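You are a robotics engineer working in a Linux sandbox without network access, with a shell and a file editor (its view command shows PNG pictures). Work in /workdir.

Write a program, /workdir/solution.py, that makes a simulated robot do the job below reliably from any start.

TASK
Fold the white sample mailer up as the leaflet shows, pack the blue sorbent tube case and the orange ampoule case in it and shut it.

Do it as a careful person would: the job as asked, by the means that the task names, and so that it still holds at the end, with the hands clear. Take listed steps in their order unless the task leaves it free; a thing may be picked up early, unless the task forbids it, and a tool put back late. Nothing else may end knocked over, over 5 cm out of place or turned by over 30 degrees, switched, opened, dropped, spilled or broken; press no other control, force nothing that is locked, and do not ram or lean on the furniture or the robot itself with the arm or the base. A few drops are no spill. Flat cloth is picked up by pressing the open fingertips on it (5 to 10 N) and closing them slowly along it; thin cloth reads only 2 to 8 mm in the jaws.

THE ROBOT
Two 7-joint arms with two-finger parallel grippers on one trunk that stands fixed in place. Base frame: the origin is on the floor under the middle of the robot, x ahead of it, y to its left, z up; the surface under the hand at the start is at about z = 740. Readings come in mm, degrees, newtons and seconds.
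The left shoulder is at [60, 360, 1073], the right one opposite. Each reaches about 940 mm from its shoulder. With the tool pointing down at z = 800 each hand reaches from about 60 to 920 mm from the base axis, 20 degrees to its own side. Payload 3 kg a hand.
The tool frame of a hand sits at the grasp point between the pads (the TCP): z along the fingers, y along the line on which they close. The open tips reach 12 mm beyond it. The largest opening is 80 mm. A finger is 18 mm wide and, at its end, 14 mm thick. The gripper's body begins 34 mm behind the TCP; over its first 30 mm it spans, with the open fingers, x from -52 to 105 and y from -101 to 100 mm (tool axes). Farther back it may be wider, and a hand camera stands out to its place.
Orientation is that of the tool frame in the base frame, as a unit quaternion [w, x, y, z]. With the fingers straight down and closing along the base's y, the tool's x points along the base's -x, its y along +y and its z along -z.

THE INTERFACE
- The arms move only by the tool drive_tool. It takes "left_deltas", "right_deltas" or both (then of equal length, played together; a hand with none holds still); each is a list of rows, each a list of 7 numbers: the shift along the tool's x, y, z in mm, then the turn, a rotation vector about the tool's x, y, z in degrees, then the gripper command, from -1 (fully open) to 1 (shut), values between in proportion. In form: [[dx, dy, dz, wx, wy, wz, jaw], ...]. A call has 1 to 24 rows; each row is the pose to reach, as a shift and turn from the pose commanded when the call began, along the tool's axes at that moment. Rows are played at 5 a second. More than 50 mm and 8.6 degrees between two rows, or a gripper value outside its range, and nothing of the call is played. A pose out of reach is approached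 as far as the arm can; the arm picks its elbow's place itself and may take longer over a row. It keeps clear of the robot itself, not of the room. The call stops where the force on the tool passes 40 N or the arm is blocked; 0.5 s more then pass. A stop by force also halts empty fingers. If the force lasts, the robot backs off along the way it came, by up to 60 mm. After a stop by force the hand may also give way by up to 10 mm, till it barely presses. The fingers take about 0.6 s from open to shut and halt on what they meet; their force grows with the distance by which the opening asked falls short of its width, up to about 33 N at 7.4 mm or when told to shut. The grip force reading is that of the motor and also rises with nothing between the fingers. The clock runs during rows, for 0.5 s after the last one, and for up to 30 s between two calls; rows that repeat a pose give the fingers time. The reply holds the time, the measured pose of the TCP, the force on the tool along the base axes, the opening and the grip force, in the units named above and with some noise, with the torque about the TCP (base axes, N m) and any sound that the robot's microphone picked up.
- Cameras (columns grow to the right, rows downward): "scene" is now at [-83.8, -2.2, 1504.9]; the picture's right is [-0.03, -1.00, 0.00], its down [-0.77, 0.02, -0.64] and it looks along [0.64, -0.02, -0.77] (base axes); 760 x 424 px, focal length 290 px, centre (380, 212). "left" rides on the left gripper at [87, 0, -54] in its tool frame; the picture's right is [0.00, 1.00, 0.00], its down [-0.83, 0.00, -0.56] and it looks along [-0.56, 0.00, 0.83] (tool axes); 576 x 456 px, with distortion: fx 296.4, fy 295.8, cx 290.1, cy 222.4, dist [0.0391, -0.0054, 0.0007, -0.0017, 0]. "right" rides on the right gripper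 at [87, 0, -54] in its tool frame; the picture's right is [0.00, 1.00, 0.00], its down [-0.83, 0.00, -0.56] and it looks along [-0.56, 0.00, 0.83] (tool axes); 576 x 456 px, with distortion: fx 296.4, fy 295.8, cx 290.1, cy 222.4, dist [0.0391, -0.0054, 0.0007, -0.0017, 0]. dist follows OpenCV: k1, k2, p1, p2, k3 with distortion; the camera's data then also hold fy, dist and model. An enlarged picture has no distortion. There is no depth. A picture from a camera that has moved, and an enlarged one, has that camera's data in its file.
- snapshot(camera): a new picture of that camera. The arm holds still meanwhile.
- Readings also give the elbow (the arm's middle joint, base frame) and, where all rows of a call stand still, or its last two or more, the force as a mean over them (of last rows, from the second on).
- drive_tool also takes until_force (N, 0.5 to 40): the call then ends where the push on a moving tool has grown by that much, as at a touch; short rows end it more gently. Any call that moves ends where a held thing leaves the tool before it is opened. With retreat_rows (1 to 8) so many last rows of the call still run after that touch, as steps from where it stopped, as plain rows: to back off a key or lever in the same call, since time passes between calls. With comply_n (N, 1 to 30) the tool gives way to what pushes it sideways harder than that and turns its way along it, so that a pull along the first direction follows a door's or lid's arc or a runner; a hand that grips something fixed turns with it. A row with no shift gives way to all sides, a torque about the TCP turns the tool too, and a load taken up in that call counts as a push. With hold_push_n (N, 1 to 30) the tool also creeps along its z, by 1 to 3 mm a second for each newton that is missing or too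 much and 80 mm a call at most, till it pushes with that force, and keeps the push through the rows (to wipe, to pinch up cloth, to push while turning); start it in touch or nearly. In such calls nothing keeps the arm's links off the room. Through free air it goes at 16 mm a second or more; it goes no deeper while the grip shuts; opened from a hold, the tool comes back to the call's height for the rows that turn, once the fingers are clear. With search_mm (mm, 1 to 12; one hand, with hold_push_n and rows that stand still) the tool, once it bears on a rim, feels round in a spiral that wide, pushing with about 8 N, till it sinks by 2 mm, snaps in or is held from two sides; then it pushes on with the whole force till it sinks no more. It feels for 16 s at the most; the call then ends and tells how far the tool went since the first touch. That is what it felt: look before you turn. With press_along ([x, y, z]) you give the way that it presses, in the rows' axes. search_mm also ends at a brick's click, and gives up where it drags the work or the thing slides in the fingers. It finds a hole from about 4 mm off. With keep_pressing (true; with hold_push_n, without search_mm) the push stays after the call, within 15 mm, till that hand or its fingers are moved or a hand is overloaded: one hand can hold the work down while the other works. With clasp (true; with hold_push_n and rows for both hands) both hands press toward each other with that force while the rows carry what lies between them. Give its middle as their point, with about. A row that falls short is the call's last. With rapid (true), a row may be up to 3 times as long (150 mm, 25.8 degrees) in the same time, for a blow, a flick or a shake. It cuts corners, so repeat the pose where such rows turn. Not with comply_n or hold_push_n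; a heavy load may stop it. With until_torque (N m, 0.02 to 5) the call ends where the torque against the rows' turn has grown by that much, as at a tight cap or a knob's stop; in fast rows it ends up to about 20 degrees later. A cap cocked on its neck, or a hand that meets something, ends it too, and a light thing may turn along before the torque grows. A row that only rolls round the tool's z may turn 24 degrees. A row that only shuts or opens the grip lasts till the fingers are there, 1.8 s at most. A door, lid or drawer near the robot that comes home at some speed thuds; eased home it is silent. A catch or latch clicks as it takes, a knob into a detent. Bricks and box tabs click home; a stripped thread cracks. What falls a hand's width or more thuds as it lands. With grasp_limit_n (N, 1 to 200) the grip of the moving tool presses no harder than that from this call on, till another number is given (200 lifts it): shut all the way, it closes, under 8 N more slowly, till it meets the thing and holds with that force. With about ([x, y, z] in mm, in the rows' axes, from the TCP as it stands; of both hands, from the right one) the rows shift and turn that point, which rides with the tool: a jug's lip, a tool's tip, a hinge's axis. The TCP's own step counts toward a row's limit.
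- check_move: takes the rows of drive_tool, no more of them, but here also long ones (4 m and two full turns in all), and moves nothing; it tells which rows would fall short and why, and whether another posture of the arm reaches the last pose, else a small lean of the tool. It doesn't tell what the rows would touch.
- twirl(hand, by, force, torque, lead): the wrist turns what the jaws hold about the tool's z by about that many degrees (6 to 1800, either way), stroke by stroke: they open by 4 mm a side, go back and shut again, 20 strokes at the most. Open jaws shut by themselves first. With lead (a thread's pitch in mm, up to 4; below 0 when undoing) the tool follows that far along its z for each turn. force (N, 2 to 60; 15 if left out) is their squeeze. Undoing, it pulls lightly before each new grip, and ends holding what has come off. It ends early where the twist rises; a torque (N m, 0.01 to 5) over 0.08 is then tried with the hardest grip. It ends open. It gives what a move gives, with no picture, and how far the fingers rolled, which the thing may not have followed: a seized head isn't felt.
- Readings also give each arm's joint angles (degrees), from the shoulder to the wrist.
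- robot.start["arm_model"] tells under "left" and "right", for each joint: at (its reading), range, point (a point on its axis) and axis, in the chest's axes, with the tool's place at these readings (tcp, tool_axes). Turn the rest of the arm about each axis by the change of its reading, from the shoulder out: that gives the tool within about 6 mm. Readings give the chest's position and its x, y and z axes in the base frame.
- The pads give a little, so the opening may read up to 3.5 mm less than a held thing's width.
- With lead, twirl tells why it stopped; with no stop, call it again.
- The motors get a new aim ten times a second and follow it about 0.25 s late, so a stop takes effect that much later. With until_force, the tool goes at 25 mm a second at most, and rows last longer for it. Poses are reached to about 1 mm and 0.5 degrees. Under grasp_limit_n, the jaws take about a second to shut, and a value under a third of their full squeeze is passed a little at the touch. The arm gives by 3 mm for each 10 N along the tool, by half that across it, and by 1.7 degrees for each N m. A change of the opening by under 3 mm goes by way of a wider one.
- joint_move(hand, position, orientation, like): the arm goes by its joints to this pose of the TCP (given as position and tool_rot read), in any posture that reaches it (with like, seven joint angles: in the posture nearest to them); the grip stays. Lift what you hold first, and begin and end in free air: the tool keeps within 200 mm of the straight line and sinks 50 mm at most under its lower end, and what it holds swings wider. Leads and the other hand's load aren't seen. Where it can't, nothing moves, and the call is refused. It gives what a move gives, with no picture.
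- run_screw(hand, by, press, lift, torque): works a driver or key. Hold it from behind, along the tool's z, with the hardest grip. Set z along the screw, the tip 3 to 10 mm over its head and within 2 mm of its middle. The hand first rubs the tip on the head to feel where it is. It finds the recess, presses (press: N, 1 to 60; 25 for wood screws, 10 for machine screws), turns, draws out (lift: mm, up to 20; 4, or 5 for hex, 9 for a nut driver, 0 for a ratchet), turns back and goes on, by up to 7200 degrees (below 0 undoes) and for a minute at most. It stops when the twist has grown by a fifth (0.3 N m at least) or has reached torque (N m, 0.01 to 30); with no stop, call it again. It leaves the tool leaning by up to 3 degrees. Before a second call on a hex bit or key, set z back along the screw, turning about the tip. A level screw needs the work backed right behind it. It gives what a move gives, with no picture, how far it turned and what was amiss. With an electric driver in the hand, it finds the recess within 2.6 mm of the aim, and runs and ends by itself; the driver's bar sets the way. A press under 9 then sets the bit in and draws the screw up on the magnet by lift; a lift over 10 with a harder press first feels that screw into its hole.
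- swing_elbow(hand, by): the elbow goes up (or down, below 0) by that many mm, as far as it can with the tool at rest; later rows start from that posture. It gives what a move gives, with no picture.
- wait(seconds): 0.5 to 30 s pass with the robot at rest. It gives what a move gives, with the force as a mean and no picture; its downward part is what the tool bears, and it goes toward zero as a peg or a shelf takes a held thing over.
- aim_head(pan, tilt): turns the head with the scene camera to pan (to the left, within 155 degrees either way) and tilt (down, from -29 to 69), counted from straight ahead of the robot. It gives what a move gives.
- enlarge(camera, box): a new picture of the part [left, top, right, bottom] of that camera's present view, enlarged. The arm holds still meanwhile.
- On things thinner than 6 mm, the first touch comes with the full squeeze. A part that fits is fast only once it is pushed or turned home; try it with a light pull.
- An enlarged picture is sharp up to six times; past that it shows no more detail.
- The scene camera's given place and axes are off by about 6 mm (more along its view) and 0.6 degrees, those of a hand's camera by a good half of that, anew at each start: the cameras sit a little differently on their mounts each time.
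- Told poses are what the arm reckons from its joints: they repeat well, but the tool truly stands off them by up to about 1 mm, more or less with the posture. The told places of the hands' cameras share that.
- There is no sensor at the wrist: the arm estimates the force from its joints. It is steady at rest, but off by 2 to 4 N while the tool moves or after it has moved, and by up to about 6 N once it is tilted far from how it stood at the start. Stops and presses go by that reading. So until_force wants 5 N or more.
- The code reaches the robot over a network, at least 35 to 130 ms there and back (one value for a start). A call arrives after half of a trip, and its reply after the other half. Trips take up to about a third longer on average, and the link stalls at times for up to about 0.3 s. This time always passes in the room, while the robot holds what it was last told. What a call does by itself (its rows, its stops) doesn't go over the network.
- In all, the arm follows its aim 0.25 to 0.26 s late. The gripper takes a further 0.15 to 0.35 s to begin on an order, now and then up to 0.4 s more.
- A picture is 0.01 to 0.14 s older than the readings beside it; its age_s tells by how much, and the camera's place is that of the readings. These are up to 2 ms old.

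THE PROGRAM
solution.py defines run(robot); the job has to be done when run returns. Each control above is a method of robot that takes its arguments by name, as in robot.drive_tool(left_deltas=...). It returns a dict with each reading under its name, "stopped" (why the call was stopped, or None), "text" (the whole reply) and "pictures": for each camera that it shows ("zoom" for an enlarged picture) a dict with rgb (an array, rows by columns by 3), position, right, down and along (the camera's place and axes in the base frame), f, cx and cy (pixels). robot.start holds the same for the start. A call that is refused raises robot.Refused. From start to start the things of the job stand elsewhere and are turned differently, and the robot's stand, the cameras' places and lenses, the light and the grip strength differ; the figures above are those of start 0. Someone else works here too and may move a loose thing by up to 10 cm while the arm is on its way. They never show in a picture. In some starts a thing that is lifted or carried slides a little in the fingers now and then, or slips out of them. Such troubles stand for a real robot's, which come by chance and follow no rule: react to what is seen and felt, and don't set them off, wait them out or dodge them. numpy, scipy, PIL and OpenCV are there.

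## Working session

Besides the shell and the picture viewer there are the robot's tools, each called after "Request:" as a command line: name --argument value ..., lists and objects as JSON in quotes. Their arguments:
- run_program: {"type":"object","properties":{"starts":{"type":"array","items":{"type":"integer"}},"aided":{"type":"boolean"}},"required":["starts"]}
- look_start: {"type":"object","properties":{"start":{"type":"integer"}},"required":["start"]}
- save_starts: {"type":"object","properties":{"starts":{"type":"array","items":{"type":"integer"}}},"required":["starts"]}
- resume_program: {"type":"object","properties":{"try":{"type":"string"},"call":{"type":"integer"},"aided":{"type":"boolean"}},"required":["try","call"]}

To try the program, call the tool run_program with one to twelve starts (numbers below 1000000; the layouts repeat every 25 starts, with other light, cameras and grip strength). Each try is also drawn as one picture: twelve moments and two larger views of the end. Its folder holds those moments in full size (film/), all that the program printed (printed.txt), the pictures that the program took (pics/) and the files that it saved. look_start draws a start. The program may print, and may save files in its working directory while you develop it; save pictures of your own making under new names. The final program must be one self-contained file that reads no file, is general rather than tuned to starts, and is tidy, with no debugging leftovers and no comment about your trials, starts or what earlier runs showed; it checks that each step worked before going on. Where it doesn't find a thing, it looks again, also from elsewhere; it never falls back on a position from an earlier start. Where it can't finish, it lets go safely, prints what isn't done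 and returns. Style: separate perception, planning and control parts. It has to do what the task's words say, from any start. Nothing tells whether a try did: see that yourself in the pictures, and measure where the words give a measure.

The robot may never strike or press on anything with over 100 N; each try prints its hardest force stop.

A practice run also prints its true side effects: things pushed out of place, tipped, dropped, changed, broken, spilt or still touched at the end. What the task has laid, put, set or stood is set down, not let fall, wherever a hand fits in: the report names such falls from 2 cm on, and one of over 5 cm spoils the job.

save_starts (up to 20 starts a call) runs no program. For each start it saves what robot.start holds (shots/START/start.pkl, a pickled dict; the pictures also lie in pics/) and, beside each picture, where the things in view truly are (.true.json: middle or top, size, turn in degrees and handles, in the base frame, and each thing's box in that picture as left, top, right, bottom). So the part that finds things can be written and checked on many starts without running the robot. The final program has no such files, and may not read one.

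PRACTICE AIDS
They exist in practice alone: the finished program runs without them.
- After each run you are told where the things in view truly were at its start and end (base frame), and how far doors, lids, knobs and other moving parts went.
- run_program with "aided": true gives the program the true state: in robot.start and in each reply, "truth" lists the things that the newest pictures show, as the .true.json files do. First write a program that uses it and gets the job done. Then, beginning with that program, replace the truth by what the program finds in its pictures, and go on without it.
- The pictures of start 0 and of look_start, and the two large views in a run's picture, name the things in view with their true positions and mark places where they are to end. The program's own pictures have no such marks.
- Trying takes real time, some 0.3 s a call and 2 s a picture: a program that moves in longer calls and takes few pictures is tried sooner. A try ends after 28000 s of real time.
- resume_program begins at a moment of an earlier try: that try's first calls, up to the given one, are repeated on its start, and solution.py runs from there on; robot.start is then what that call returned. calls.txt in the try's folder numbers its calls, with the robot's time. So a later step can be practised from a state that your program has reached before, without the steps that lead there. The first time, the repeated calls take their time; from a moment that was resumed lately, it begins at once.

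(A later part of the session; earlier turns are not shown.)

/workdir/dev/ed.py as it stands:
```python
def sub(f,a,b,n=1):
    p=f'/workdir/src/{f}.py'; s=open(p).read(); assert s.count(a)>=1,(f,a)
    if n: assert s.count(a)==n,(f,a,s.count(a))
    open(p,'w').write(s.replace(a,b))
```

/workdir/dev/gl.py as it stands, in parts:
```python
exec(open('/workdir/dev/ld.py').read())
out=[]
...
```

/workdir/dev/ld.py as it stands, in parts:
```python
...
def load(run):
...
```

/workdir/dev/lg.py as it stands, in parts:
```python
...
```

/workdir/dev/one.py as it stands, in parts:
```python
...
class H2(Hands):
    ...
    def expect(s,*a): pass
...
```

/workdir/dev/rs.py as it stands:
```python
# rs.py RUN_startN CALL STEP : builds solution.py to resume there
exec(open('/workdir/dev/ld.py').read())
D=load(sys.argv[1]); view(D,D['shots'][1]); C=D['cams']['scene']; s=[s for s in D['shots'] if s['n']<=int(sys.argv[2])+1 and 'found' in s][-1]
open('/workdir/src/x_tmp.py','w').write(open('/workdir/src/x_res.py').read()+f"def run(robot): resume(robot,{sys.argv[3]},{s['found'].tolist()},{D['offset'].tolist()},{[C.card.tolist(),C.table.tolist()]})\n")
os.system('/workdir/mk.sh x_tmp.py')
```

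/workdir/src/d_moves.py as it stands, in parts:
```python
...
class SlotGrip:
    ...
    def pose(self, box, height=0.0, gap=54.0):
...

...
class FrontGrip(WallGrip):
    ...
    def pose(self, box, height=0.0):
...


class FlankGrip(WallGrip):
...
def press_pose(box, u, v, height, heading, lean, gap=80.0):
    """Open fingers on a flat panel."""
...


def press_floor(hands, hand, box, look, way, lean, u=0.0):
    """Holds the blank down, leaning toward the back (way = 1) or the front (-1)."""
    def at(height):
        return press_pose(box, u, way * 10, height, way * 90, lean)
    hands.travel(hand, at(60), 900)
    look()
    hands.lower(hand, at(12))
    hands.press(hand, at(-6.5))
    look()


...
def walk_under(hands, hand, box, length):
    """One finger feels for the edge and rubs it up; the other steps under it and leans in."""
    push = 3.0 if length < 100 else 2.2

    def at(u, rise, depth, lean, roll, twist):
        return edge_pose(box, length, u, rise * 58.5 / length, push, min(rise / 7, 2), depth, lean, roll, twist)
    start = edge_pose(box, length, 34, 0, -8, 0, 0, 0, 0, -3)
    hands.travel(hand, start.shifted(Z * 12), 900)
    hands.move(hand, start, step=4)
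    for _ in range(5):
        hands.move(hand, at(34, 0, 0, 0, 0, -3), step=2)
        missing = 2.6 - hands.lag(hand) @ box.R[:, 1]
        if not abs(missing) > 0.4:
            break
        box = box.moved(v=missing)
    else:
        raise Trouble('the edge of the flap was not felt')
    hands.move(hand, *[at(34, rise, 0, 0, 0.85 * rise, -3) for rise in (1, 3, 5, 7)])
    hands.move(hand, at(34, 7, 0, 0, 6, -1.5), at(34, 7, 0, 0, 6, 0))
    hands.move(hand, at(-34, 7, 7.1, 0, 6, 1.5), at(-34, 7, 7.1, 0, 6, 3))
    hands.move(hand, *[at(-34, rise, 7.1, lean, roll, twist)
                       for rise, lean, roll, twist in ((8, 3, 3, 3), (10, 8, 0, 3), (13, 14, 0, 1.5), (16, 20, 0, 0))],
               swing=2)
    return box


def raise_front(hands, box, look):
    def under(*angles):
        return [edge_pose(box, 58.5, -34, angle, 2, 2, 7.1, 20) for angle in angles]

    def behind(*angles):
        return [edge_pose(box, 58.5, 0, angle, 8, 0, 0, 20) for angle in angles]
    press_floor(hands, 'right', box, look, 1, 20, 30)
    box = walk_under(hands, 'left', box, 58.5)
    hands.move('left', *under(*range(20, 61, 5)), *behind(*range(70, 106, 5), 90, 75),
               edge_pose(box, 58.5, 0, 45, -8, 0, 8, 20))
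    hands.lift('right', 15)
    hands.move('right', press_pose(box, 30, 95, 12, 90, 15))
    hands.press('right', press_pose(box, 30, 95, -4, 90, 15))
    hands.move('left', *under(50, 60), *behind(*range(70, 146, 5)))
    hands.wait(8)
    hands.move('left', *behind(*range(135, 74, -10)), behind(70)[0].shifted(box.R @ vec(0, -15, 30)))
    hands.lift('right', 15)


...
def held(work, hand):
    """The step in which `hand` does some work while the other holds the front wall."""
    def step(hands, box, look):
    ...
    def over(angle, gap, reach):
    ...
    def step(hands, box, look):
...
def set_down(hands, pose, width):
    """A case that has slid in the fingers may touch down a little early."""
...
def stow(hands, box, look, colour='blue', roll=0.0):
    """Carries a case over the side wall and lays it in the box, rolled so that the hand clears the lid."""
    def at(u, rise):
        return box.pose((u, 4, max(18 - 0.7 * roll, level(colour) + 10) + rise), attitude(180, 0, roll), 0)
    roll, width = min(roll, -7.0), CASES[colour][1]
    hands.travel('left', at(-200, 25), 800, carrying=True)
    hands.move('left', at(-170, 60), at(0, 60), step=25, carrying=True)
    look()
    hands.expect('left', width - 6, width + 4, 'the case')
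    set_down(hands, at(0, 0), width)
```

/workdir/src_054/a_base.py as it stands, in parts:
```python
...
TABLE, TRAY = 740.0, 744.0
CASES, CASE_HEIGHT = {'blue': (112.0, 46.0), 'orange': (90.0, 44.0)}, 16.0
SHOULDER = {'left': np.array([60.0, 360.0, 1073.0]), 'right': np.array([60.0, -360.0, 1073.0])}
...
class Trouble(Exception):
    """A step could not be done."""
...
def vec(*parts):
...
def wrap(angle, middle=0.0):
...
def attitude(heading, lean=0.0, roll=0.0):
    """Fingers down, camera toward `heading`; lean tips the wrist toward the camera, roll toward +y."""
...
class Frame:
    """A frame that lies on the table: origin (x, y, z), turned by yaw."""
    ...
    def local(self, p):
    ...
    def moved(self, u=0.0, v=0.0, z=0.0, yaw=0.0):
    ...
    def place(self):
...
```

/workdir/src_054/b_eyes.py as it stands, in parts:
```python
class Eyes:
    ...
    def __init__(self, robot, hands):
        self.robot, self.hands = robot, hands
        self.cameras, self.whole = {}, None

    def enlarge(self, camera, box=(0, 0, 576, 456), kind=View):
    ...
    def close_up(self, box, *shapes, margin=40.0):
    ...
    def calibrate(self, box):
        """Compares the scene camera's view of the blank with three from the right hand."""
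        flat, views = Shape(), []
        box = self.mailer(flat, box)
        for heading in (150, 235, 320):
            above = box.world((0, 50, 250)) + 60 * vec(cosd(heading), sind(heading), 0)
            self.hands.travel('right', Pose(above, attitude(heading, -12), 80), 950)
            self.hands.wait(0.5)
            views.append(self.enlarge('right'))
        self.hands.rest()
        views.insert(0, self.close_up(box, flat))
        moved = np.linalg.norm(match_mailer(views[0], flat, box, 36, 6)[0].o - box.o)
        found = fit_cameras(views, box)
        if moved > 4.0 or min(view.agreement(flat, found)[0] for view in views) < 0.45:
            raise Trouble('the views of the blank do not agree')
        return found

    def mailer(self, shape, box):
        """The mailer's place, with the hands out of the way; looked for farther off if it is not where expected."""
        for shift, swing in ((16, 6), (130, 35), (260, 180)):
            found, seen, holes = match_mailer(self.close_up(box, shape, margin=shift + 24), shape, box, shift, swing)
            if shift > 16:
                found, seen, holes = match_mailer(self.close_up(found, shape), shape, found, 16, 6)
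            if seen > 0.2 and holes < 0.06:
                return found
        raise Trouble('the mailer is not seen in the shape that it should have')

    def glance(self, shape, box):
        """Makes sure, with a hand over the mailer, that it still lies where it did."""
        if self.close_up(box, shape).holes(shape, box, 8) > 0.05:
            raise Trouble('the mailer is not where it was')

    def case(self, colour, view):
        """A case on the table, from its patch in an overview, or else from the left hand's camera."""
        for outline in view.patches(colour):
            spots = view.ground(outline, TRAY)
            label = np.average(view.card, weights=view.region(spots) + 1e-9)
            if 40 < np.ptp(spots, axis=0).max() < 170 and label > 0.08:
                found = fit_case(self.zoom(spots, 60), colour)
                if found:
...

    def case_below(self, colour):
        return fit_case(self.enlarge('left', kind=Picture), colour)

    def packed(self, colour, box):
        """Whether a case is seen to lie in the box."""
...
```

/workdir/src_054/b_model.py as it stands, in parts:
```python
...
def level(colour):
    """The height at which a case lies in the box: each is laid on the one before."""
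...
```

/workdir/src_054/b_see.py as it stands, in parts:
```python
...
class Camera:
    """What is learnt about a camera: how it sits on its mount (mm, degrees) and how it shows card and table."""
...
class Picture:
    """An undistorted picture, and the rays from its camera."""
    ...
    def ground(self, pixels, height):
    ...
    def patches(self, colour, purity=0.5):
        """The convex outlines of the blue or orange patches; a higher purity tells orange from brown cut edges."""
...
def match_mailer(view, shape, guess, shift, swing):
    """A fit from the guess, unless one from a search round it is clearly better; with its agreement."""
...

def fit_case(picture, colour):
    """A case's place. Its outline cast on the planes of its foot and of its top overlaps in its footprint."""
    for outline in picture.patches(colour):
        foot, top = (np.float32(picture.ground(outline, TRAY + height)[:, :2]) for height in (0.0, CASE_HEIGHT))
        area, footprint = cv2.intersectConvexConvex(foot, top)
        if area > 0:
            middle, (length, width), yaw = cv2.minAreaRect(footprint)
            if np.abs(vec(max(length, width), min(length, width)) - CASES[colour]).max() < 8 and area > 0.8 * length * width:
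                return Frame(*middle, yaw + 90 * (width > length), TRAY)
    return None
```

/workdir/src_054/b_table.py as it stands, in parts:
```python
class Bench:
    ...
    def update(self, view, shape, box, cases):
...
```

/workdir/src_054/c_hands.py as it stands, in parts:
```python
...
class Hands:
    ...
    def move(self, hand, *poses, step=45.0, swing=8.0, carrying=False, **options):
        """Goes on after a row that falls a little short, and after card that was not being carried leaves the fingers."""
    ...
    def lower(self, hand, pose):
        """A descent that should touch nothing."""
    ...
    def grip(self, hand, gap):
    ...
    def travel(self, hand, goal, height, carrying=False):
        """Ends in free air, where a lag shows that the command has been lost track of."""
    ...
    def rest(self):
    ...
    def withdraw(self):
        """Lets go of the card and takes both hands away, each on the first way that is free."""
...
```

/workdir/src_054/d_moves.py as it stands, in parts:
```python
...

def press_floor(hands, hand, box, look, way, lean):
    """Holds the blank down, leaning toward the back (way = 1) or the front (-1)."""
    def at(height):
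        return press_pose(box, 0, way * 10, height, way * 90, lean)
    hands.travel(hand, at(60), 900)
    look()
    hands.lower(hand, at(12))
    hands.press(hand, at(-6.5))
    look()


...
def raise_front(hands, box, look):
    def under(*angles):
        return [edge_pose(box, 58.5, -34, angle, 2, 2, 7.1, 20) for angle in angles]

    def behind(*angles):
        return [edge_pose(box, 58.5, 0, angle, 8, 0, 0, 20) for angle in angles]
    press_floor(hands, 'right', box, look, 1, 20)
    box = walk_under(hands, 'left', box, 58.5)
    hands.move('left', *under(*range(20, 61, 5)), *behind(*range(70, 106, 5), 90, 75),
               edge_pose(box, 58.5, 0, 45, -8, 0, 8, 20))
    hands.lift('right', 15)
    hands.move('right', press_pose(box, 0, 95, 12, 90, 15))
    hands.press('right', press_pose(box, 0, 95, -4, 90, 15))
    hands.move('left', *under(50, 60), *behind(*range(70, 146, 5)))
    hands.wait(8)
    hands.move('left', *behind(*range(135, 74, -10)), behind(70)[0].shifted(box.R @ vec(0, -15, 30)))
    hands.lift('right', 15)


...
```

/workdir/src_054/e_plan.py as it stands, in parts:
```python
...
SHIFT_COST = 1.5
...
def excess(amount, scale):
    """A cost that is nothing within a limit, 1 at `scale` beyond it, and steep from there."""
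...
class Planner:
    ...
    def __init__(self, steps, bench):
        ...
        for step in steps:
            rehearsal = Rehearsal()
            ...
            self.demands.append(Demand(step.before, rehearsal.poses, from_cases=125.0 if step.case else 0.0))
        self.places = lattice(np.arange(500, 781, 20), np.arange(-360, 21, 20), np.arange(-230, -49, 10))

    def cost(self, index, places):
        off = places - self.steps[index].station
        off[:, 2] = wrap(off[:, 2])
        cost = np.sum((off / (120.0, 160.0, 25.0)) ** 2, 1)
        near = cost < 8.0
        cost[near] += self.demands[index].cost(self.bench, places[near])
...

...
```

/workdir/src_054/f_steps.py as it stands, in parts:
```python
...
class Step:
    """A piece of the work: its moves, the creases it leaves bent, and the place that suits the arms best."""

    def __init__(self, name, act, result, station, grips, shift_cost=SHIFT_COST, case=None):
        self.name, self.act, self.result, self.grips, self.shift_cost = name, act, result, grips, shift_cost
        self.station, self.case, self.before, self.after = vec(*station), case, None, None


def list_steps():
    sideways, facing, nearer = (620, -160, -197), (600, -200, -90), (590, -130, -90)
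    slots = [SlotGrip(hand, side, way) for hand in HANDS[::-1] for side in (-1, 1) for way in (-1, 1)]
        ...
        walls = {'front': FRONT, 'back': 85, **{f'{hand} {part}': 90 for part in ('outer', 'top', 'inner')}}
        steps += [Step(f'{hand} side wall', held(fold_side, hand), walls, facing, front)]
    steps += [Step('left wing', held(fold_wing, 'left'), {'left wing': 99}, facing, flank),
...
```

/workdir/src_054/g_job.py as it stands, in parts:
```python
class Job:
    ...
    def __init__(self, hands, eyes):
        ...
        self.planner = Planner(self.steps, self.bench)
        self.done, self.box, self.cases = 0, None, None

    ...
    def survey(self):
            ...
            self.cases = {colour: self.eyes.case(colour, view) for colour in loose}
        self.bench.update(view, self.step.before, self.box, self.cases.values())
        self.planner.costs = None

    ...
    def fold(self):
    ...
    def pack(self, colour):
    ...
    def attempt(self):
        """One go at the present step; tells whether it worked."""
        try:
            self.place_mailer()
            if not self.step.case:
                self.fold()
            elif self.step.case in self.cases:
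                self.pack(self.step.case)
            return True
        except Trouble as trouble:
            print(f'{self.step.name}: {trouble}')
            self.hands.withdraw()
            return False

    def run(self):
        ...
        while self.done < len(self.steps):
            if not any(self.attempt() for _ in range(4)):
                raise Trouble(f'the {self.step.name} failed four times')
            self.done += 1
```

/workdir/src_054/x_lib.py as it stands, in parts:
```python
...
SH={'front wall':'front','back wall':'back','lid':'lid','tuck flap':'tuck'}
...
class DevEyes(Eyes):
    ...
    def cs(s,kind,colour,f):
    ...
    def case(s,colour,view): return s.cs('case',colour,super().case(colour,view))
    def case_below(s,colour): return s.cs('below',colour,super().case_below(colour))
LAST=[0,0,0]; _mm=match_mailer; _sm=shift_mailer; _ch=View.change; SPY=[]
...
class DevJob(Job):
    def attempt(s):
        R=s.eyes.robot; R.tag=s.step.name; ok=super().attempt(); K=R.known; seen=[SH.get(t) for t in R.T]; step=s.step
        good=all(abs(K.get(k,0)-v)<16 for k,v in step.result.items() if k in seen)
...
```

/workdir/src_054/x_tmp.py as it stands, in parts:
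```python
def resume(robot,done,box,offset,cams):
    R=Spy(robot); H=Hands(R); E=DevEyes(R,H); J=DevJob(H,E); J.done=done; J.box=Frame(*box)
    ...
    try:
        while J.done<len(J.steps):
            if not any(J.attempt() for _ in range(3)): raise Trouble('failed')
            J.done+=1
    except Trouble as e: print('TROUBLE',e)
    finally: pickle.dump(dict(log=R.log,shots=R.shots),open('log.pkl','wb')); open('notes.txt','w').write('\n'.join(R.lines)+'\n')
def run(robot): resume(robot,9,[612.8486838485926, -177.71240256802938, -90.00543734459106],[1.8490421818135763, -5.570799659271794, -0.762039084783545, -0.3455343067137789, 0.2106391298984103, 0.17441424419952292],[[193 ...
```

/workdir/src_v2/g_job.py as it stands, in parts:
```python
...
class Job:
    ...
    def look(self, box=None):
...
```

View /workdir/v.png

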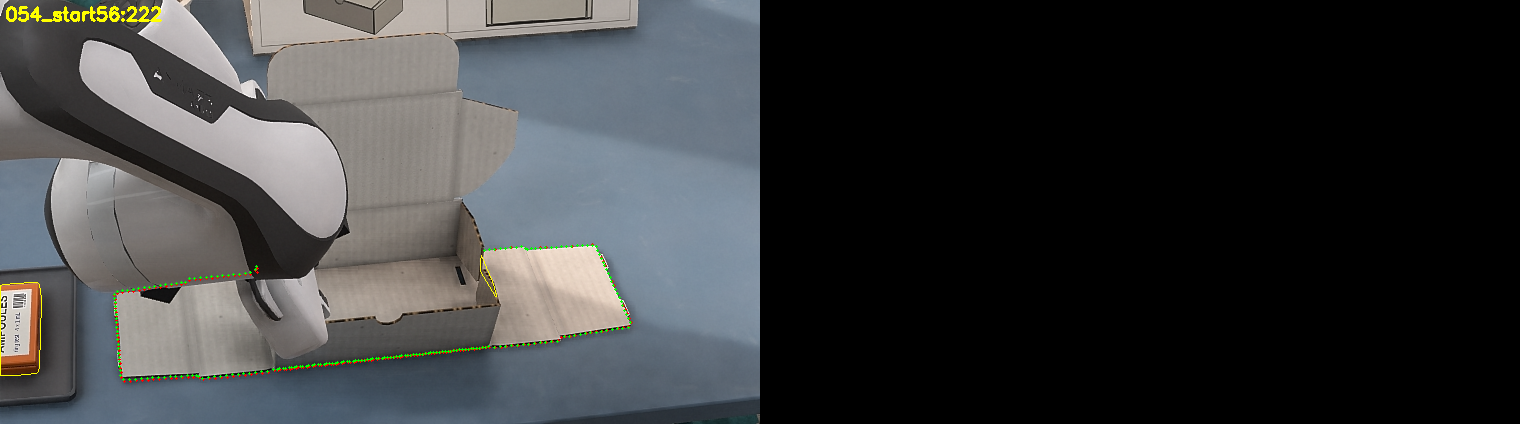

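```bash
cd /workdir && python3 - <<'E'
exec(open('/workdir/dev/ed.py').read())
# front wall press aside
sub('d_moves','''def press_floor(hands, hand, box, look, way, lean, u=0.0):''','''def press_floor(hands, hand, box, look, way, lean):''')
sub('d_moves','''press_pose(box, u, way * 10, height''','''press_pose(box, 0, way * 10, height''')
sub('d_moves',"""press_floor(hands, 'right', box, look, 1, 20, 30)""","""press_floor(hands, 'right', box.moved(u=40), look, 1, 22)""")
sub('d_moves',"""press_pose(box, 30, 95,""","""press_pose(box, 0, 95,""",2)
# a flap that is up already
sub('d_moves','''    """One finger feels for the edge and rubs it up; the other steps under it and leans in."""
    push = 3.0 if length < 100 else 2.2
''','''    """One finger feels for the edge and rubs it up; the other steps under it and leans in.

    Returns the frame as felt. An edge that is not met has been raised before."""
    seen, push = box, 3.0 if length < 100 else 2.2
''')
sub('d_moves',"""        raise Trouble('the edge of the flap was not felt')
""","""        box = seen
""")
# planner
sub('e_plan',"""np.arange(500, 781, 20), np.arange(-360, 21, 20)""","""np.arange(480, 781, 20), np.arange(-400, 21, 20)""")
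sub('e_plan',"""        off = places - self.steps[index].station
        off[:, 2] = wrap(off[:, 2])
        cost = np.sum((off / (120.0, 160.0, 25.0)) ** 2, 1)
""","""        step, (x, y) = self.steps[index], (places[:, :2] - SHOULDER['left'][:2]).T
        off, slant = places - step.station, wrap(places[:, 2] - np.degrees(np.arctan2(y, x)))
        off[:, 2] = wrap(off[:, 2])
        cost = np.sum((off / (120.0, 160.0, 25.0)) ** 2, 1) + excess(slant - step.most_slant, 4.0)
""")
sub('f_steps','''    """A piece of the work: its moves, the creases it leaves bent, and the place that suits the arms best."""

    def __init__(self, name, act, result, station, grips, shift_cost=SHIFT_COST, case=None):
        self.name, self.act, self.result, self.grips, self.shift_cost = name, act, result, grips, shift_cost
        self.station, self.case, self.before, self.after = vec(*station), case, None, None
''','''    """A piece of the work: its moves, the creases it leaves bent, and the place that suits the arms best.

    most_slant bounds the mailer's yaw, counted from the left arm's line of reach: beyond it that wrist turns over."""

    def __init__(self, name, act, result, station, grips, shift_cost=SHIFT_COST, case=None, most_slant=180.0):
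        self.name, self.act, self.result, self.grips, self.shift_cost = name, act, result, grips, shift_cost
        self.station, self.case, self.most_slant = vec(*station), case, most_slant
        self.before = self.after = None
''')
sub('f_steps',"""held(fold_side, hand), walls, facing, front)]""","""held(fold_side, hand), walls, facing, front, most_slant=-32.0)]""")
# eyes
sub('b_eyes','''        """The mailer's place, with the hands out of the way; looked for farther off if it is not where expected."""
        for shift, swing in ((16, 6), (130, 35), (260, 180)):
            found, seen, holes = match_mailer(self.close_up(box, shape, margin=shift + 24), shape, box, shift, swing)
            if shift > 16:
                found, seen, holes = match_mailer(self.close_up(found, shape), shape, found, 16, 6)
            if seen > 0.2 and holes < 0.06:
                return found
        raise Trouble('the mailer is not seen in the shape that it should have')

    def glance(self, shape, box):
        """Makes sure, with a hand over the mailer, that it still lies where it did."""
        if self.close_up(box, shape).holes(shape, box, 8) > 0.05:
''','''        """The mailer's place, with the hands out of the way; looked for farther off if it is not where expected.

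        A flap left half folded spoils a part of the outline; the rest then has to agree well."""
        matches = []
        for shift, swing in ((16, 6), (130, 35), (260, 180)):
            found, seen, holes = match_mailer(self.close_up(box, shape, margin=shift + 24), shape, box, shift, swing)
            if shift > 16:
                found, seen, holes = match_mailer(self.close_up(found, shape), shape, found, 16, 6)
            if seen > 0.2 and holes < 0.06:
                self.holes = holes
                return found
            matches.append((found, seen, holes))
        found, seen, self.holes = max(matches, key=lambda match: match[1] - match[2])
        if seen - self.holes < 0.2:
            raise Trouble('the mailer is not seen in the shape that it should have')
        return found

    def glance(self, shape, box):
        """Makes sure, with a hand over the mailer, that it still lies where it did."""
        if self.close_up(box, shape).holes(shape, box, 8) > self.holes + 0.11:
''')
sub('b_eyes',"self.cameras, self.whole = {}, None","self.cameras, self.whole, self.holes = {}, None, 0.0")
sub('b_eyes','''    def case_below(self, colour):
        return fit_case(self.enlarge('left', kind=Picture), colour)
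''','''    def case_below(self, colour, height=TRAY):
        return fit_case(self.enlarge('left', kind=Picture), colour, height)
''')
sub('b_see','''def fit_case(picture, colour):''','''def fit_case(picture, colour, height=TRAY):''')
sub('b_see','''    for outline in picture.patches(colour):
        foot, top = (np.float32(picture.ground(outline, TRAY + height)[:, :2]) for height in (0.0, CASE_HEIGHT))''','''    for outline in picture.patches(colour) + picture.patches(colour, purity=0.85):
        foot, top = (np.float32(picture.ground(outline, height + rise)[:, :2]) for rise in (0.0, CASE_HEIGHT))''')
sub('b_see',"(width > length), TRAY)","(width > length), height)")
sub('x_lib',"def case_below(s,colour): return s.cs('below',colour,super().case_below(colour))","def case_below(s,colour,*a): return s.cs('below',colour,super().case_below(colour,*a))")
# cases
sub('d_moves','''    def at(u, rise):
        return box.pose((u, 4, max(18 - 0.7 * roll, level(colour) + 10) + rise), attitude(180, 0, roll), 0)
    roll, width = min(roll, -7.0), CASES[colour][1]
    hands.travel('left', at(-200, 25), 800, carrying=True)
    hands.move('left', at(-170, 60), at(0, 60), step=25, carrying=True)
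    look()
    hands.expect('left', width - 6, width + 4, 'the case')
    set_down(hands, at(0, 0), width)
''','''    def at(u, height):
        return box.pose((u, 4, height), attitude(180, 0, roll), 0)
    roll, width = min(roll, -7.0), CASES[colour][1]
    hands.travel('left', at(-200, 48), 800, carrying=True)
    hands.move('left', at(-170, 84), at(0, 84), step=25, carrying=True)
    look()
    hands.expect('left', width - 6, width + 4, 'the case')
    set_down(hands, at(0, max(18 - 0.7 * roll, level(colour) + 10)), width)


def lay_again(hands, box, case, colour):
    """Takes up a case that has slipped into the box, as deep as the walls let the hand, and lays it in the middle."""
    def at(place, rise, gap):
        return place.pose((0, 0, max(15.5, level(colour) + 7) + rise), attitude(180), gap)
    width, lying = CASES[colour][1], Frame(*case.o[:2], box.yaw + wrap(2 * (case.yaw - box.yaw)) / 2)
    hands.move('left', at(lying, 60, width + 12), step=15)
    hands.lower('left', at(lying, 0, width + 12))
    hands.grip('left', 0)
    hands.expect('left', width - 6, width + 4, 'the case')
    hands.move('left', at(lying, 14, 0), at(box, 14, 0), step=5, carrying=True)
    set_down(hands, at(box, 0, 0), width)
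''')
sub('g_job','''        self.bench.update(view, self.step.before, self.box, self.cases.values())
''','''        if self.step.case or not self.failures:
            self.bench.update(view, self.step.before, self.box, self.cases.values())
''')
sub('g_job',"self.done, self.box, self.cases = 0, None, None","self.done, self.failures, self.box, self.cases = 0, 0, None, None")
sub('g_job','''        self.hands.rest()
        if not self.eyes.packed(colour, self.box):
            raise Trouble('the case is not seen in the box')
''','''
    def repack(self, colour):
        """A case that got into the box by a slip is laid properly, where the fingers have room beside it."""
        self.hands.travel('left', self.box.pose((0, 0, 115), attitude(180), 80), 880)
        case = self.eyes.case_below(colour, TABLE + level(colour))
        if case and abs(self.box.local(case.o)[1]) < 12:
            lay_again(self.hands, self.box, case, colour)

    def fill(self, colour):
        if colour in self.cases:
            self.pack(colour)
        elif self.failures < 3:
            self.repack(colour)
        self.hands.rest()
        if not self.eyes.packed(colour, self.box):
            raise Trouble('the case is not seen in the box')
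''')
sub('g_job','''            if not self.step.case:
                self.fold()
            elif self.step.case in self.cases:
                self.pack(self.step.case)
            return True
        except Trouble as trouble:
            print(f'{self.step.name}: {trouble}')
            self.hands.withdraw()
            return False
''','''            if self.step.case:
                self.fill(self.step.case)
            else:
                self.fold()
        except Trouble as trouble:
            print(f'{self.step.name}: {trouble}')
            self.failures += 1
            self.hands.withdraw()
        else:
            self.done, self.failures = self.done + 1, 0
''')
sub('g_job','''"""One go at the present step; tells whether it worked."""''','''"""One go at the present step."""''')
sub('g_job','''            if not any(self.attempt() for _ in range(4)):
                raise Trouble(f'the {self.step.name} failed four times')
            self.done += 1
''','''            if self.failures == 5:
                raise Trouble(f'the {self.step.name} failed five times')
            self.attempt()
''')
sub('x_lib',"R.tag=s.step.name; ok=super().attempt(); K=R.known; seen=[SH.get(t) for t in R.T]; step=s.step","R.tag=s.step.name; step=s.step; super().attempt(); ok=s.failures==0; K=R.known; seen=[SH.get(t) for t in R.T]")
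sub('x_res','''        while J.done<len(J.steps):
            if not any(J.attempt() for _ in range(3)): raise Trouble('failed')
            J.done+=1
''','''        if PRE: PRE(J,H,E)
        while J.done<min(len(J.steps),LASTSTEP+1):
            if J.failures==4: raise Trouble('failed')
            J.attempt()
''')
sub('x_res','def resume(','PRE=None; LASTSTEP=99\ndef resume(')
s=open('/workdir/dev/rs.py').read().replace("+f\"def run(robot)","+(sys.argv[4]+'\\n' if len(sys.argv)>4 else '')+f\"def run(robot)"); open('/workdir/dev/rs.py','w').write(s)
E
python3 dev/pl.py 11 8 9 16 20 7 2 | cut -c1-400; python3 dev/rs.py 054_start66 408 10 "LASTSTEP=10"; cat src/x_tmp.py | tail -3 | cut -c1-200
```

```text
0.16518115997314453
11 edge 425 [ 608. -311. -167.] |0r>(580,-300,-180) c0 s0 |1r>(640,-200,-170) c0 s0 |2r>(562,-434,-89) c0 s0 |2r>(520,-360,-80) c0 s0 |3r>(564,-474,-82) c0 s0 |3r>(660,-300,-100) c0 s0 |5r>(810,-270,-105) c0 s0 |5r>(780,0,-80) c0 s0 |6l>(810,-160,-85) c0 s0 |6l>(645,-270,-87) c0 s0 |6l>(600,-260,-90) c0 s0 |9l>(520,-260,-90) c0 s0
8 edge 370 [ 468. -181.  -79.] |0r>(544,-240,-134) c0 s0 |0r>(620,-180,-190) c0 s0 |2l>(610,-240,-140) c0 s0 |2r>(600,-240,-90) c0 s0 |9l>(580,-140,-90) c0 s0
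9 edge 470 [ 589. -195. -106.] |0r>(700,-235,-187) c0 s0 |0r>(680,-140,-180) c0 s0 |2r>(600,-240,-90) c0 s0 |9l>(580,-140,-90) c0 s0
16 edge 360 [ 607. -187.  161.] |0r>(620,-180,170) c0 s0 |2r>(600,-260,270) c0 s0 |7l>(600,-160,270) c0 s0
20 edge 415 [ 624. -288. -122.] |0r>(640,-180,-190) c0 s0 |2l>(570,-260,-125) c0 s0 |2l>(560,-220,-90) c0 s0
7 edge 510 [ 647. -219. -127.] |0r>(700,-120,-180) c0 s0 [1:4 e0 l1] |2r>(710,-220,-135) c0 s0 |2r>(600,-200,-90) c0 s0
2 edge 510 [ 743. -148.  135.] |0r>(720,-80,180) c0 s0 |2l>(600,-180,270) c0 s0
6.774532794952393
    finally: pickle.dump(dict(log=R.log,shots=R.shots),open('log.pkl','wb')); open('notes.txt','w').write('\n'.join(R.lines)+'\n')
LASTSTEP=10
def run(robot): resume(robot,10,[577.9546340355713, -138.9649717091633, 269.97536789159307],[0.2746213331239197, 5.209916266162977, 8.977596340218145, 0.26428521567158064, -0.031023646157566254, 0.191
```

Request:
resume_program --try "054_start66" --call 408 --aided true

```text
start 66: the program ran to its end; ended at 939 s after 54 calls; force stops 0; side effects: post tray was pushed out of place; ampoule case was dropped, not set down; orange ampoule case was let fall 5 cm into its place; picture: runs/055_start66/film.png
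truly, at the start (base frame, mm): white sample mailer middle [607.0, -187.0, 741.0], turned 161.0 degrees; blue sorbent tube case middle [688.0, 91.0, 752.0], turned -83.0 degrees; white sample mailer inside top [605.0, -191.0, 743.0], turned 161.0 degrees; orange ampoule case middle [604.0, 81.0, 752.0], turned -83.0 degrees; grey post tray middle [646.0, 86.0, 744.0], turned -83.0 degrees; white sample mailer right lid wing middle [455.0, -311.0, 741.0], turned to 0.0 degrees (shut 90.0, open 0.0); white sample mailer lid middle [553.0, -344.0, 741.0], turned to -0.0 degrees (shut 90.0, open 0.0); white sample mailer right back ear middle [473.0, -228.0, 741.0], turned to 0.0 degrees (shut 90.0, open 0.0); white sample mailer tuck flap middle [528.0, -418.0, 741.0], turned to -0.0 degrees (shut 90.0, open 0.0); white sample mailer back wall middle [580.0, -266.0, 741.0], turned to -0.0 degrees (shut 90.0, open 0.0); white sample mailer right front ear middle [525.0, -73.0, 741.0], turned to -0.0 degrees (shut 90.0, open 0.0); white sample mailer left lid wing middle [651.0, -377.0, 741.0], turned to 0.0 degrees (shut 90.0, open 0.0); white sample mailer right outer wall middle [490.0, -147.0, 741.0], turned to -0.0 degrees (shut 90.0, open 0.0); white sample mailer front wall middle [633.0, -108.0, 741.0], turned to 0.0 degrees (shut 90.0, open 0.0); white sample mailer right wall top middle [459.0, -137.0, 741.0], turned to 0.0 degrees (shut 90.0, open 0.0); white sample mailer left back ear middle [688.0, -301.0, 741.0], turned to 0.0 degrees (shut 90.0, open 0.0)
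truly, at the end (base frame, mm): white sample mailer middle [540.0, -200.0, 741.0], turned -80.0 degrees; blue sorbent tube case middle [545.0, -198.0, 751.0], turned -80.0 degrees; white sample mailer inside top [544.0, -199.0, 743.0], turned -80.0 degrees; orange ampoule case middle [541.0, -196.0, 767.0], turned -79.0 degrees; white sample mailer right wall top middle [556.0, -289.0, 801.0], turned to 87.1 degrees (shut 90.0, open 0.0); white sample mailer right front ear middle [525.0, -294.0, 771.0], turned to 89.4 degrees (shut 90.0, open 0.0); white sample mailer right outer wall middle [557.0, -292.0, 771.0], turned to 89.5 degrees (shut 90.0, open 0.0); white sample mailer right inner wall middle [556.0, -285.0, 772.0], turned to 92.2 degrees (shut 90.0, open 0.0); white sample mailer right back ear middle [589.0, -282.0, 772.0], turned to 89.4 degrees (shut 90.0, open 0.0); white sample mailer right lid wing middle [656.0, -259.0, 838.0], turned to 98.6 degrees (shut 90.0, open 0.0); white sample mailer front wall middle [486.0, -210.0, 771.0], turned to 87.7 degrees (shut 90.0, open 0.0); grey post tray middle [669.0, 149.0, 744.0], turned -90.0 degrees; white sample mailer back wall middle [597.0, -189.0, 771.0], turned to 83.7 degrees (shut 90.0, open 0.0); white sample mailer lid middle [649.0, -180.0, 817.0], turned to -64.7 degrees (shut 90.0, open 0.0); white sample mailer tuck flap middle [700.0, -171.0, 860.0], turned to 63.9 degrees (shut 90.0, open 0.0); white sample mailer left wall top middle [524.0, -111.0, 801.0], turned to 86.4 degrees (shut 90.0, open 0.0)
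truly, parts that move: white sample mailer right lid wing turns from 90 (shut) to 0 (open) degrees: 0 at the start, -0.3 to 172 on the way, 98.6 at the end; white sample mailer lid turns from 90 (shut) to 0 (open) degrees: -0 at the start, -104.9 to 12.4 on the way, -64.7 at the end; white sample mailer right back ear turns from 90 (shut) to 0 (open) degrees: 0 at the start, -35.2 to 143.5 on the way, 89.4 at the end; white sample mailer tuck flap turns from 90 (shut) to 0 (open) degrees: -0 at the start, -0 to 109.1 on the way, 63.9 at the end; white sample mailer back wall turns from 90 (shut) to 0 (open) degrees: -0 at the start, -0 to 149.8 on the way, 83.7 at the end; white sample mailer right front ear turns from 90 (shut) to 0 (open) degrees: -0 at the start, -9.6 to 149.9 on the way, 89.4 at the end; white sample mailer left lid wing turns from 90 (shut) to 0 (open) degrees: 0 at the start, -0.5 to 172 on the way, 97 at the end; white sample mailer right outer wall turns from 90 (shut) to 0 (open) degrees: -0 at the start, -0.1 to 90.5 on the way, 89.5 at the end
```

```bash
cd /workdir && cat runs/055_start66/notes.txt | cut -c1-170; python3 dev/lg.py 055_start66 0 60 | cut -c1-120
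```

```text
[2] mailer moved [-0.  -0.5 -0. ] err [-0.4 -0.6 -0. ] agree [0.64, 0.01]
[4] shift left [ 577. -139.  270.] [640. -20. 270.]
[6] glance moved [0. 0. 0.] err [-0.1 -0.6 -0. ] agree [0, 0]
[14] mailer moved [ 0.8 -0.9  0.1] err [ 0.2 -0.9  0.1] agree [0.63, 0.0]
[16] shift left [639. -21. 270.] [ 526. -302.  279.]
[18] glance moved [0. 0. 0.] err [ 0.2 -0.9 -0. ] agree [0, 0]
[29] mailer moved [-0.9  2.2  0.2] err [-1.3  1.1  0. ] agree [0.35, 0.0]
[31] shift left [ 528. -301.  279.] [ 540. -200.  280.]
[33] glance moved [0. 0. 0.] err [-1.3  1.2  0. ] agree [0, 0]
[41] mailer moved [-1.   0.9  0.5] err [-0.6  0.8  0.1] agree [0.38, 0.01]
[45] below orange [ 552.2 -202.   100.2] err [2.3 1.8] 0.2
[54] t=939 orange case ok  F8 rt=87 ri=92 lt=86
5 846  l[-89.9 -32.6 101.3] F[-1.3 -0.9  0.3] g37.4 
7 850  l[-89.6 -32.3  41.4] F[-0.   0.4  0.5] g37.4 
8 852  l[-89.6 -32.2  41.8] F[0.2 0.2 0.6] g9.4 
9 855  l[-208.5   29.9   42.1] F[ 0.  -0.6  0.6] g9.4 
10 856  l[-208.5   29.7   42.7] F[ 0.3 -0.7  0. ] g9.4 
11 858  l[-208.5   29.7   43.8] F[-0.2 -0.1  0.7] g30.2 
12 859  l[-208.6   29.5  103.3] F[-0.9  0.3 -1.5] g30.2 
13 863  
17 868  l[-88.5 -33.1 102.5] F[-1.2  0.3  0.4] g37.4 
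19 872  l[-89.2 -32.7  42.6] F[-0.7  0.4 -0.7] g37.4 
20 873  l[-89.2 -32.7  42.5] F[-1.   0.  -0.7] g9.4 
21 879  l[ 123.4 -127.8   42.7] F[-1.2  1.1  0.7] g9.4 
22 881  l[ 197.8 -159.9   42.7] F[-1.9  0.   1.5] g9.4 
23 882  l[ 197.7 -160.    43. ] F[-0.8 -0.1 -1.4] g9.4 
24 884  l[ 197.7 -160.    43.1] F[-0.3 -0.2 -0.6] g30.6 
25 885  l[ 197.1 -159.3  103.3] F[-0.  -0.1 -1.2] g30.6 
26 890  
27 891  
28 892  
32 898  l[-90.9 -31.4 102.1] F[-0.7 -0.3  0.7] g38.2 
34 902  l[-91.4 -31.   41.6] F[-0.2 -0.9  1.3] g38.2 
35 904  l[-91.3 -31.1  41.8] F[-0.5 -1.2  1.3] g9.4 
36 907  l[-188.2   -3.8   42.3] F[ 0.1 -1.3 -0.2] g9.4 
37 908  l[-188.3   -3.9   42.9] F[ 0.1 -1.3 -0.4] g9.4 
38 909  l[-188.5   -3.8   43.9] F[-0.2 -1.2 -0.5] g30.2 
39 911  l[-188.6   -4.1  102.9] F[-1.3  0.2 -0.7] g30.2 
40 915  
44 921  l[ -0.6   1.  115.3] F[ 0.1 -0.4  0.1] g79.9 
46 922  l[ 4.7 11.3 86.9] F[ 0.  -0.4 -0.3] g56.2 
47 925  l[ 4.8 12.6 30. ] F[-3.2 -0.6  7.7] g56.2 
48 927  l[ 5.1 12.2 30.1] F[0.  0.6 7.3] g42.8 
49 929  l[-1.   0.8 39.5] F[-0.1  0.6 -0.1] g42.8 
50 930  l[-0.   1.2 29.9] F[-0.6 -0.8  5.9] g42.8 
51 932  l[ 0.1  1.1 30. ] F[ 0.4 -0.5  0.3] g51.8 
52 934  l[-1.2  1.  95.8] F[-0.1 -0.2  0.3] g51.8 
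53 939  
```

View /workdir/runs/055_start66/film.png

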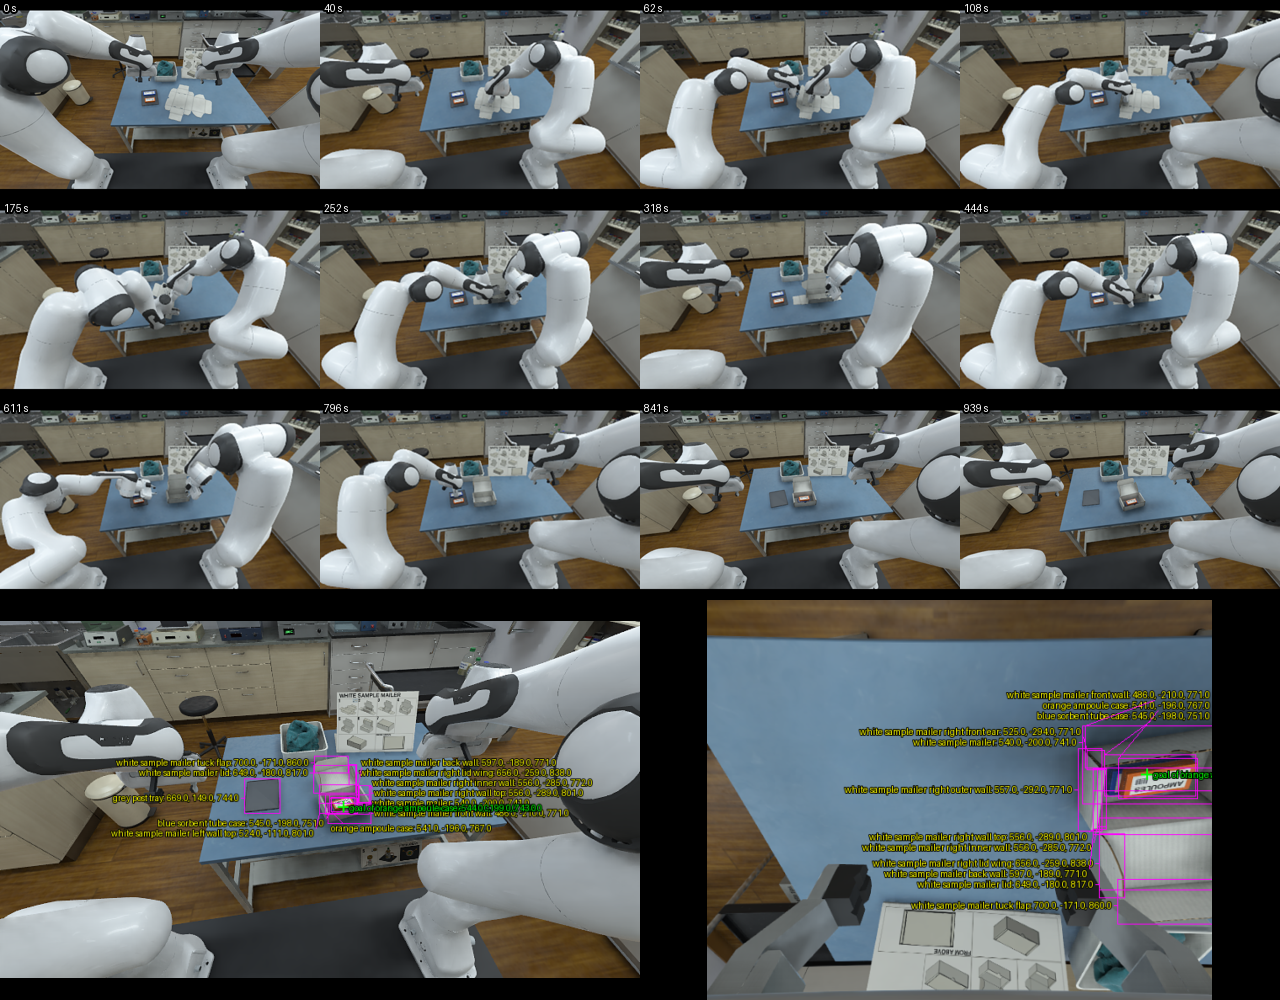

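```bash
cd /workdir && python3 - <<'E'
exec(open('/workdir/dev/ed.py').read())
sub('d_moves',"""    hands.move('left', at(lying, 14, 0), at(box, 14, 0), step=5, carrying=True)
""","""    hands.move('left', at(lying, 14, 0), at(box, 14, 0), at(box, 70, 0), step=10, carrying=True)
""")
E
python3 dev/rs.py 054_start66 408 10 "LASTSTEP=10
def PRE(J,H,E): J.place_mailer=J.survey"
```

```text
(no output)
```

Request:
resume_program --try "054_start66" --call 408 --aided true

```text
start 66: the program ran to its end; ended at 851 s after 8 calls; force stops 0; side effects: ampoule case was dropped, not set down; orange ampoule case was let fall 5 cm into its place; picture: runs/056_start66/film.png
truly, at the start (base frame, mm): white sample mailer middle [607.0, -187.0, 741.0], turned 161.0 degrees; blue sorbent tube case middle [688.0, 91.0, 752.0], turned -83.0 degrees; white sample mailer inside top [605.0, -191.0, 743.0], turned 161.0 degrees; orange ampoule case middle [604.0, 81.0, 752.0], turned -83.0 degrees; grey post tray middle [646.0, 86.0, 744.0], turned -83.0 degrees; white sample mailer right lid wing middle [455.0, -311.0, 741.0], turned to 0.0 degrees (shut 90.0, open 0.0); white sample mailer lid middle [553.0, -344.0, 741.0], turned to -0.0 degrees (shut 90.0, open 0.0); white sample mailer right back ear middle [473.0, -228.0, 741.0], turned to 0.0 degrees (shut 90.0, open 0.0); white sample mailer tuck flap middle [528.0, -418.0, 741.0], turned to -0.0 degrees (shut 90.0, open 0.0); white sample mailer back wall middle [580.0, -266.0, 741.0], turned to -0.0 degrees (shut 90.0, open 0.0); white sample mailer right front ear middle [525.0, -73.0, 741.0], turned to -0.0 degrees (shut 90.0, open 0.0); white sample mailer left lid wing middle [651.0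, -377.0, 741.0], turned to 0.0 degrees (shut 90.0, open 0.0); white sample mailer right outer wall middle [490.0, -147.0, 741.0], turned to -0.0 degrees (shut 90.0, open 0.0); white sample mailer front wall middle [633.0, -108.0, 741.0], turned to 0.0 degrees (shut 90.0, open 0.0); white sample mailer right wall top middle [459.0, -137.0, 741.0], turned to 0.0 degrees (shut 90.0, open 0.0); white sample mailer left back ear middle [688.0, -301.0, 741.0], turned to 0.0 degrees (shut 90.0, open 0.0)
truly, at the end (base frame, mm): white sample mailer middle [578.0, -139.0, 741.0], turned -90.0 degrees; blue sorbent tube case middle [583.0, -138.0, 751.0], turned -90.0 degrees; white sample mailer inside top [582.0, -139.0, 743.0], turned -90.0 degrees; orange ampoule case middle [588.0, -142.0, 767.0], turned -90.0 degrees; white sample mailer right wall top middle [578.0, -230.0, 801.0], turned to 87.1 degrees (shut 90.0, open 0.0); white sample mailer right front ear middle [546.0, -229.0, 771.0], turned to 89.4 degrees (shut 90.0, open 0.0); white sample mailer right outer wall middle [578.0, -233.0, 771.0], turned to 89.5 degrees (shut 90.0, open 0.0); white sample mailer right inner wall middle [578.0, -226.0, 772.0], turned to 92.2 degrees (shut 90.0, open 0.0); white sample mailer right back ear middle [611.0, -230.0, 772.0], turned to 89.4 degrees (shut 90.0, open 0.0); white sample mailer right lid wing middle [680.0, -218.0, 839.0], turned to 98.7 degrees (shut 90.0, open 0.0); grey post tray middle [646.0, 86.0, 744.0], turned -83.0 degrees; white sample mailer front wall middle [523.0, -139.0, 771.0], turned to 87.7 degrees (shut 90.0, open 0.0)
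truly, parts that move: white sample mailer right lid wing turns from 90 (shut) to 0 (open) degrees: 0 at the start, 0 to 98.7 on the way, 98.7 at the end; white sample mailer lid turns from 90 (shut) to 0 (open) degrees: -0 at the start, -63.3 to -0 on the way, -63.3 at the end; white sample mailer right back ear turns from 90 (shut) to 0 (open) degrees: 0 at the start, 0 to 89.4 on the way, 89.4 at the end; white sample mailer tuck flap turns from 90 (shut) to 0 (open) degrees: -0 at the start, -0 to -0 on the way, -0 at the end; white sample mailer back wall turns from 90 (shut) to 0 (open) degrees: -0 at the start, -0 to 83.8 on the way, 83.8 at the end; white sample mailer right front ear turns from 90 (shut) to 0 (open) degrees: -0 at the start, -0 to 89.4 on the way, 89.4 at the end; white sample mailer left lid wing turns from 90 (shut) to 0 (open) degrees: 0 at the start, 0 to 97 on the way, 97 at the end; white sample mailer right outer wall turns from 90 (shut) to 0 (open) degrees: -0 at the start, -0 to 89.5 on the way, 89.5 at the end
```

```bash
cd /workdir && cat runs/056_start66/notes.txt | cut -c1-170; ls runs/056_start66/pics; python3 - <<'E'
exec(open('/workdir/dev/ld.py').read())
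D=load('056_start66'); s=[s for s in D['shots'] if s['camera']=='left'][0]
P=Picture(dict(s['pic'],rgb=np.array(Image.open(s['file']).convert('RGB'))),Camera()); im=P.picture['rgb'].copy()
for pur,col in((.5,(255,255,0)),(.85,(0,255,0))): cv2.polylines(im,[np.int32(h) for h in P.patches('orange',pur)],True,col,1)
Image.fromarray(im).save('/workdir/v.png')
E
```

```text
[2] mailer moved [-0.  -0.4 -0. ] err [-0.4 -0.5 -0. ] agree [0.64, 0.0]
[6] below orange [ 589.5 -144.5   90.1] err [2.5 1.5] 0.1
[8] t=851 orange case ok  F2 rt=87 ri=92
460_scene.json
460_scene.png
461_zoom.json
461_zoom.png
462_zoom.json
462_zoom.png
463_zoom.json
463_zoom.png
465_zoom.json
465_zoom.png
467_zoom.json
467_zoom.png
```

View /workdir/v.png

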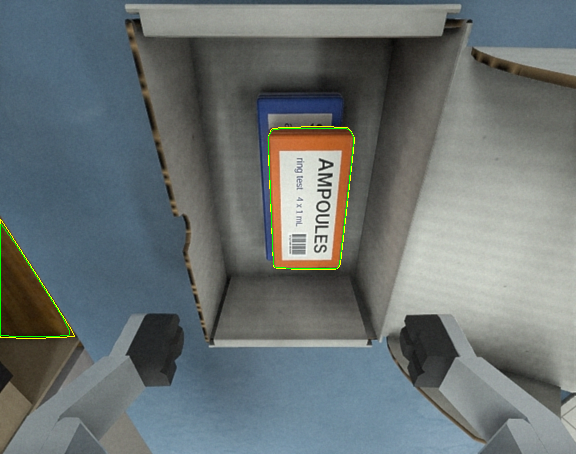

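```bash
cd /workdir && python3 - <<'E'
exec(open('/workdir/dev/ed.py').read())
sub('g_job',"[1]) < 12:","[1]) < 16:")
E
python3 dev/rs.py 054_start66 408 10 "LASTSTEP=10
def PRE(J,H,E): J.place_mailer=J.survey"
```

```text
(no output)
```

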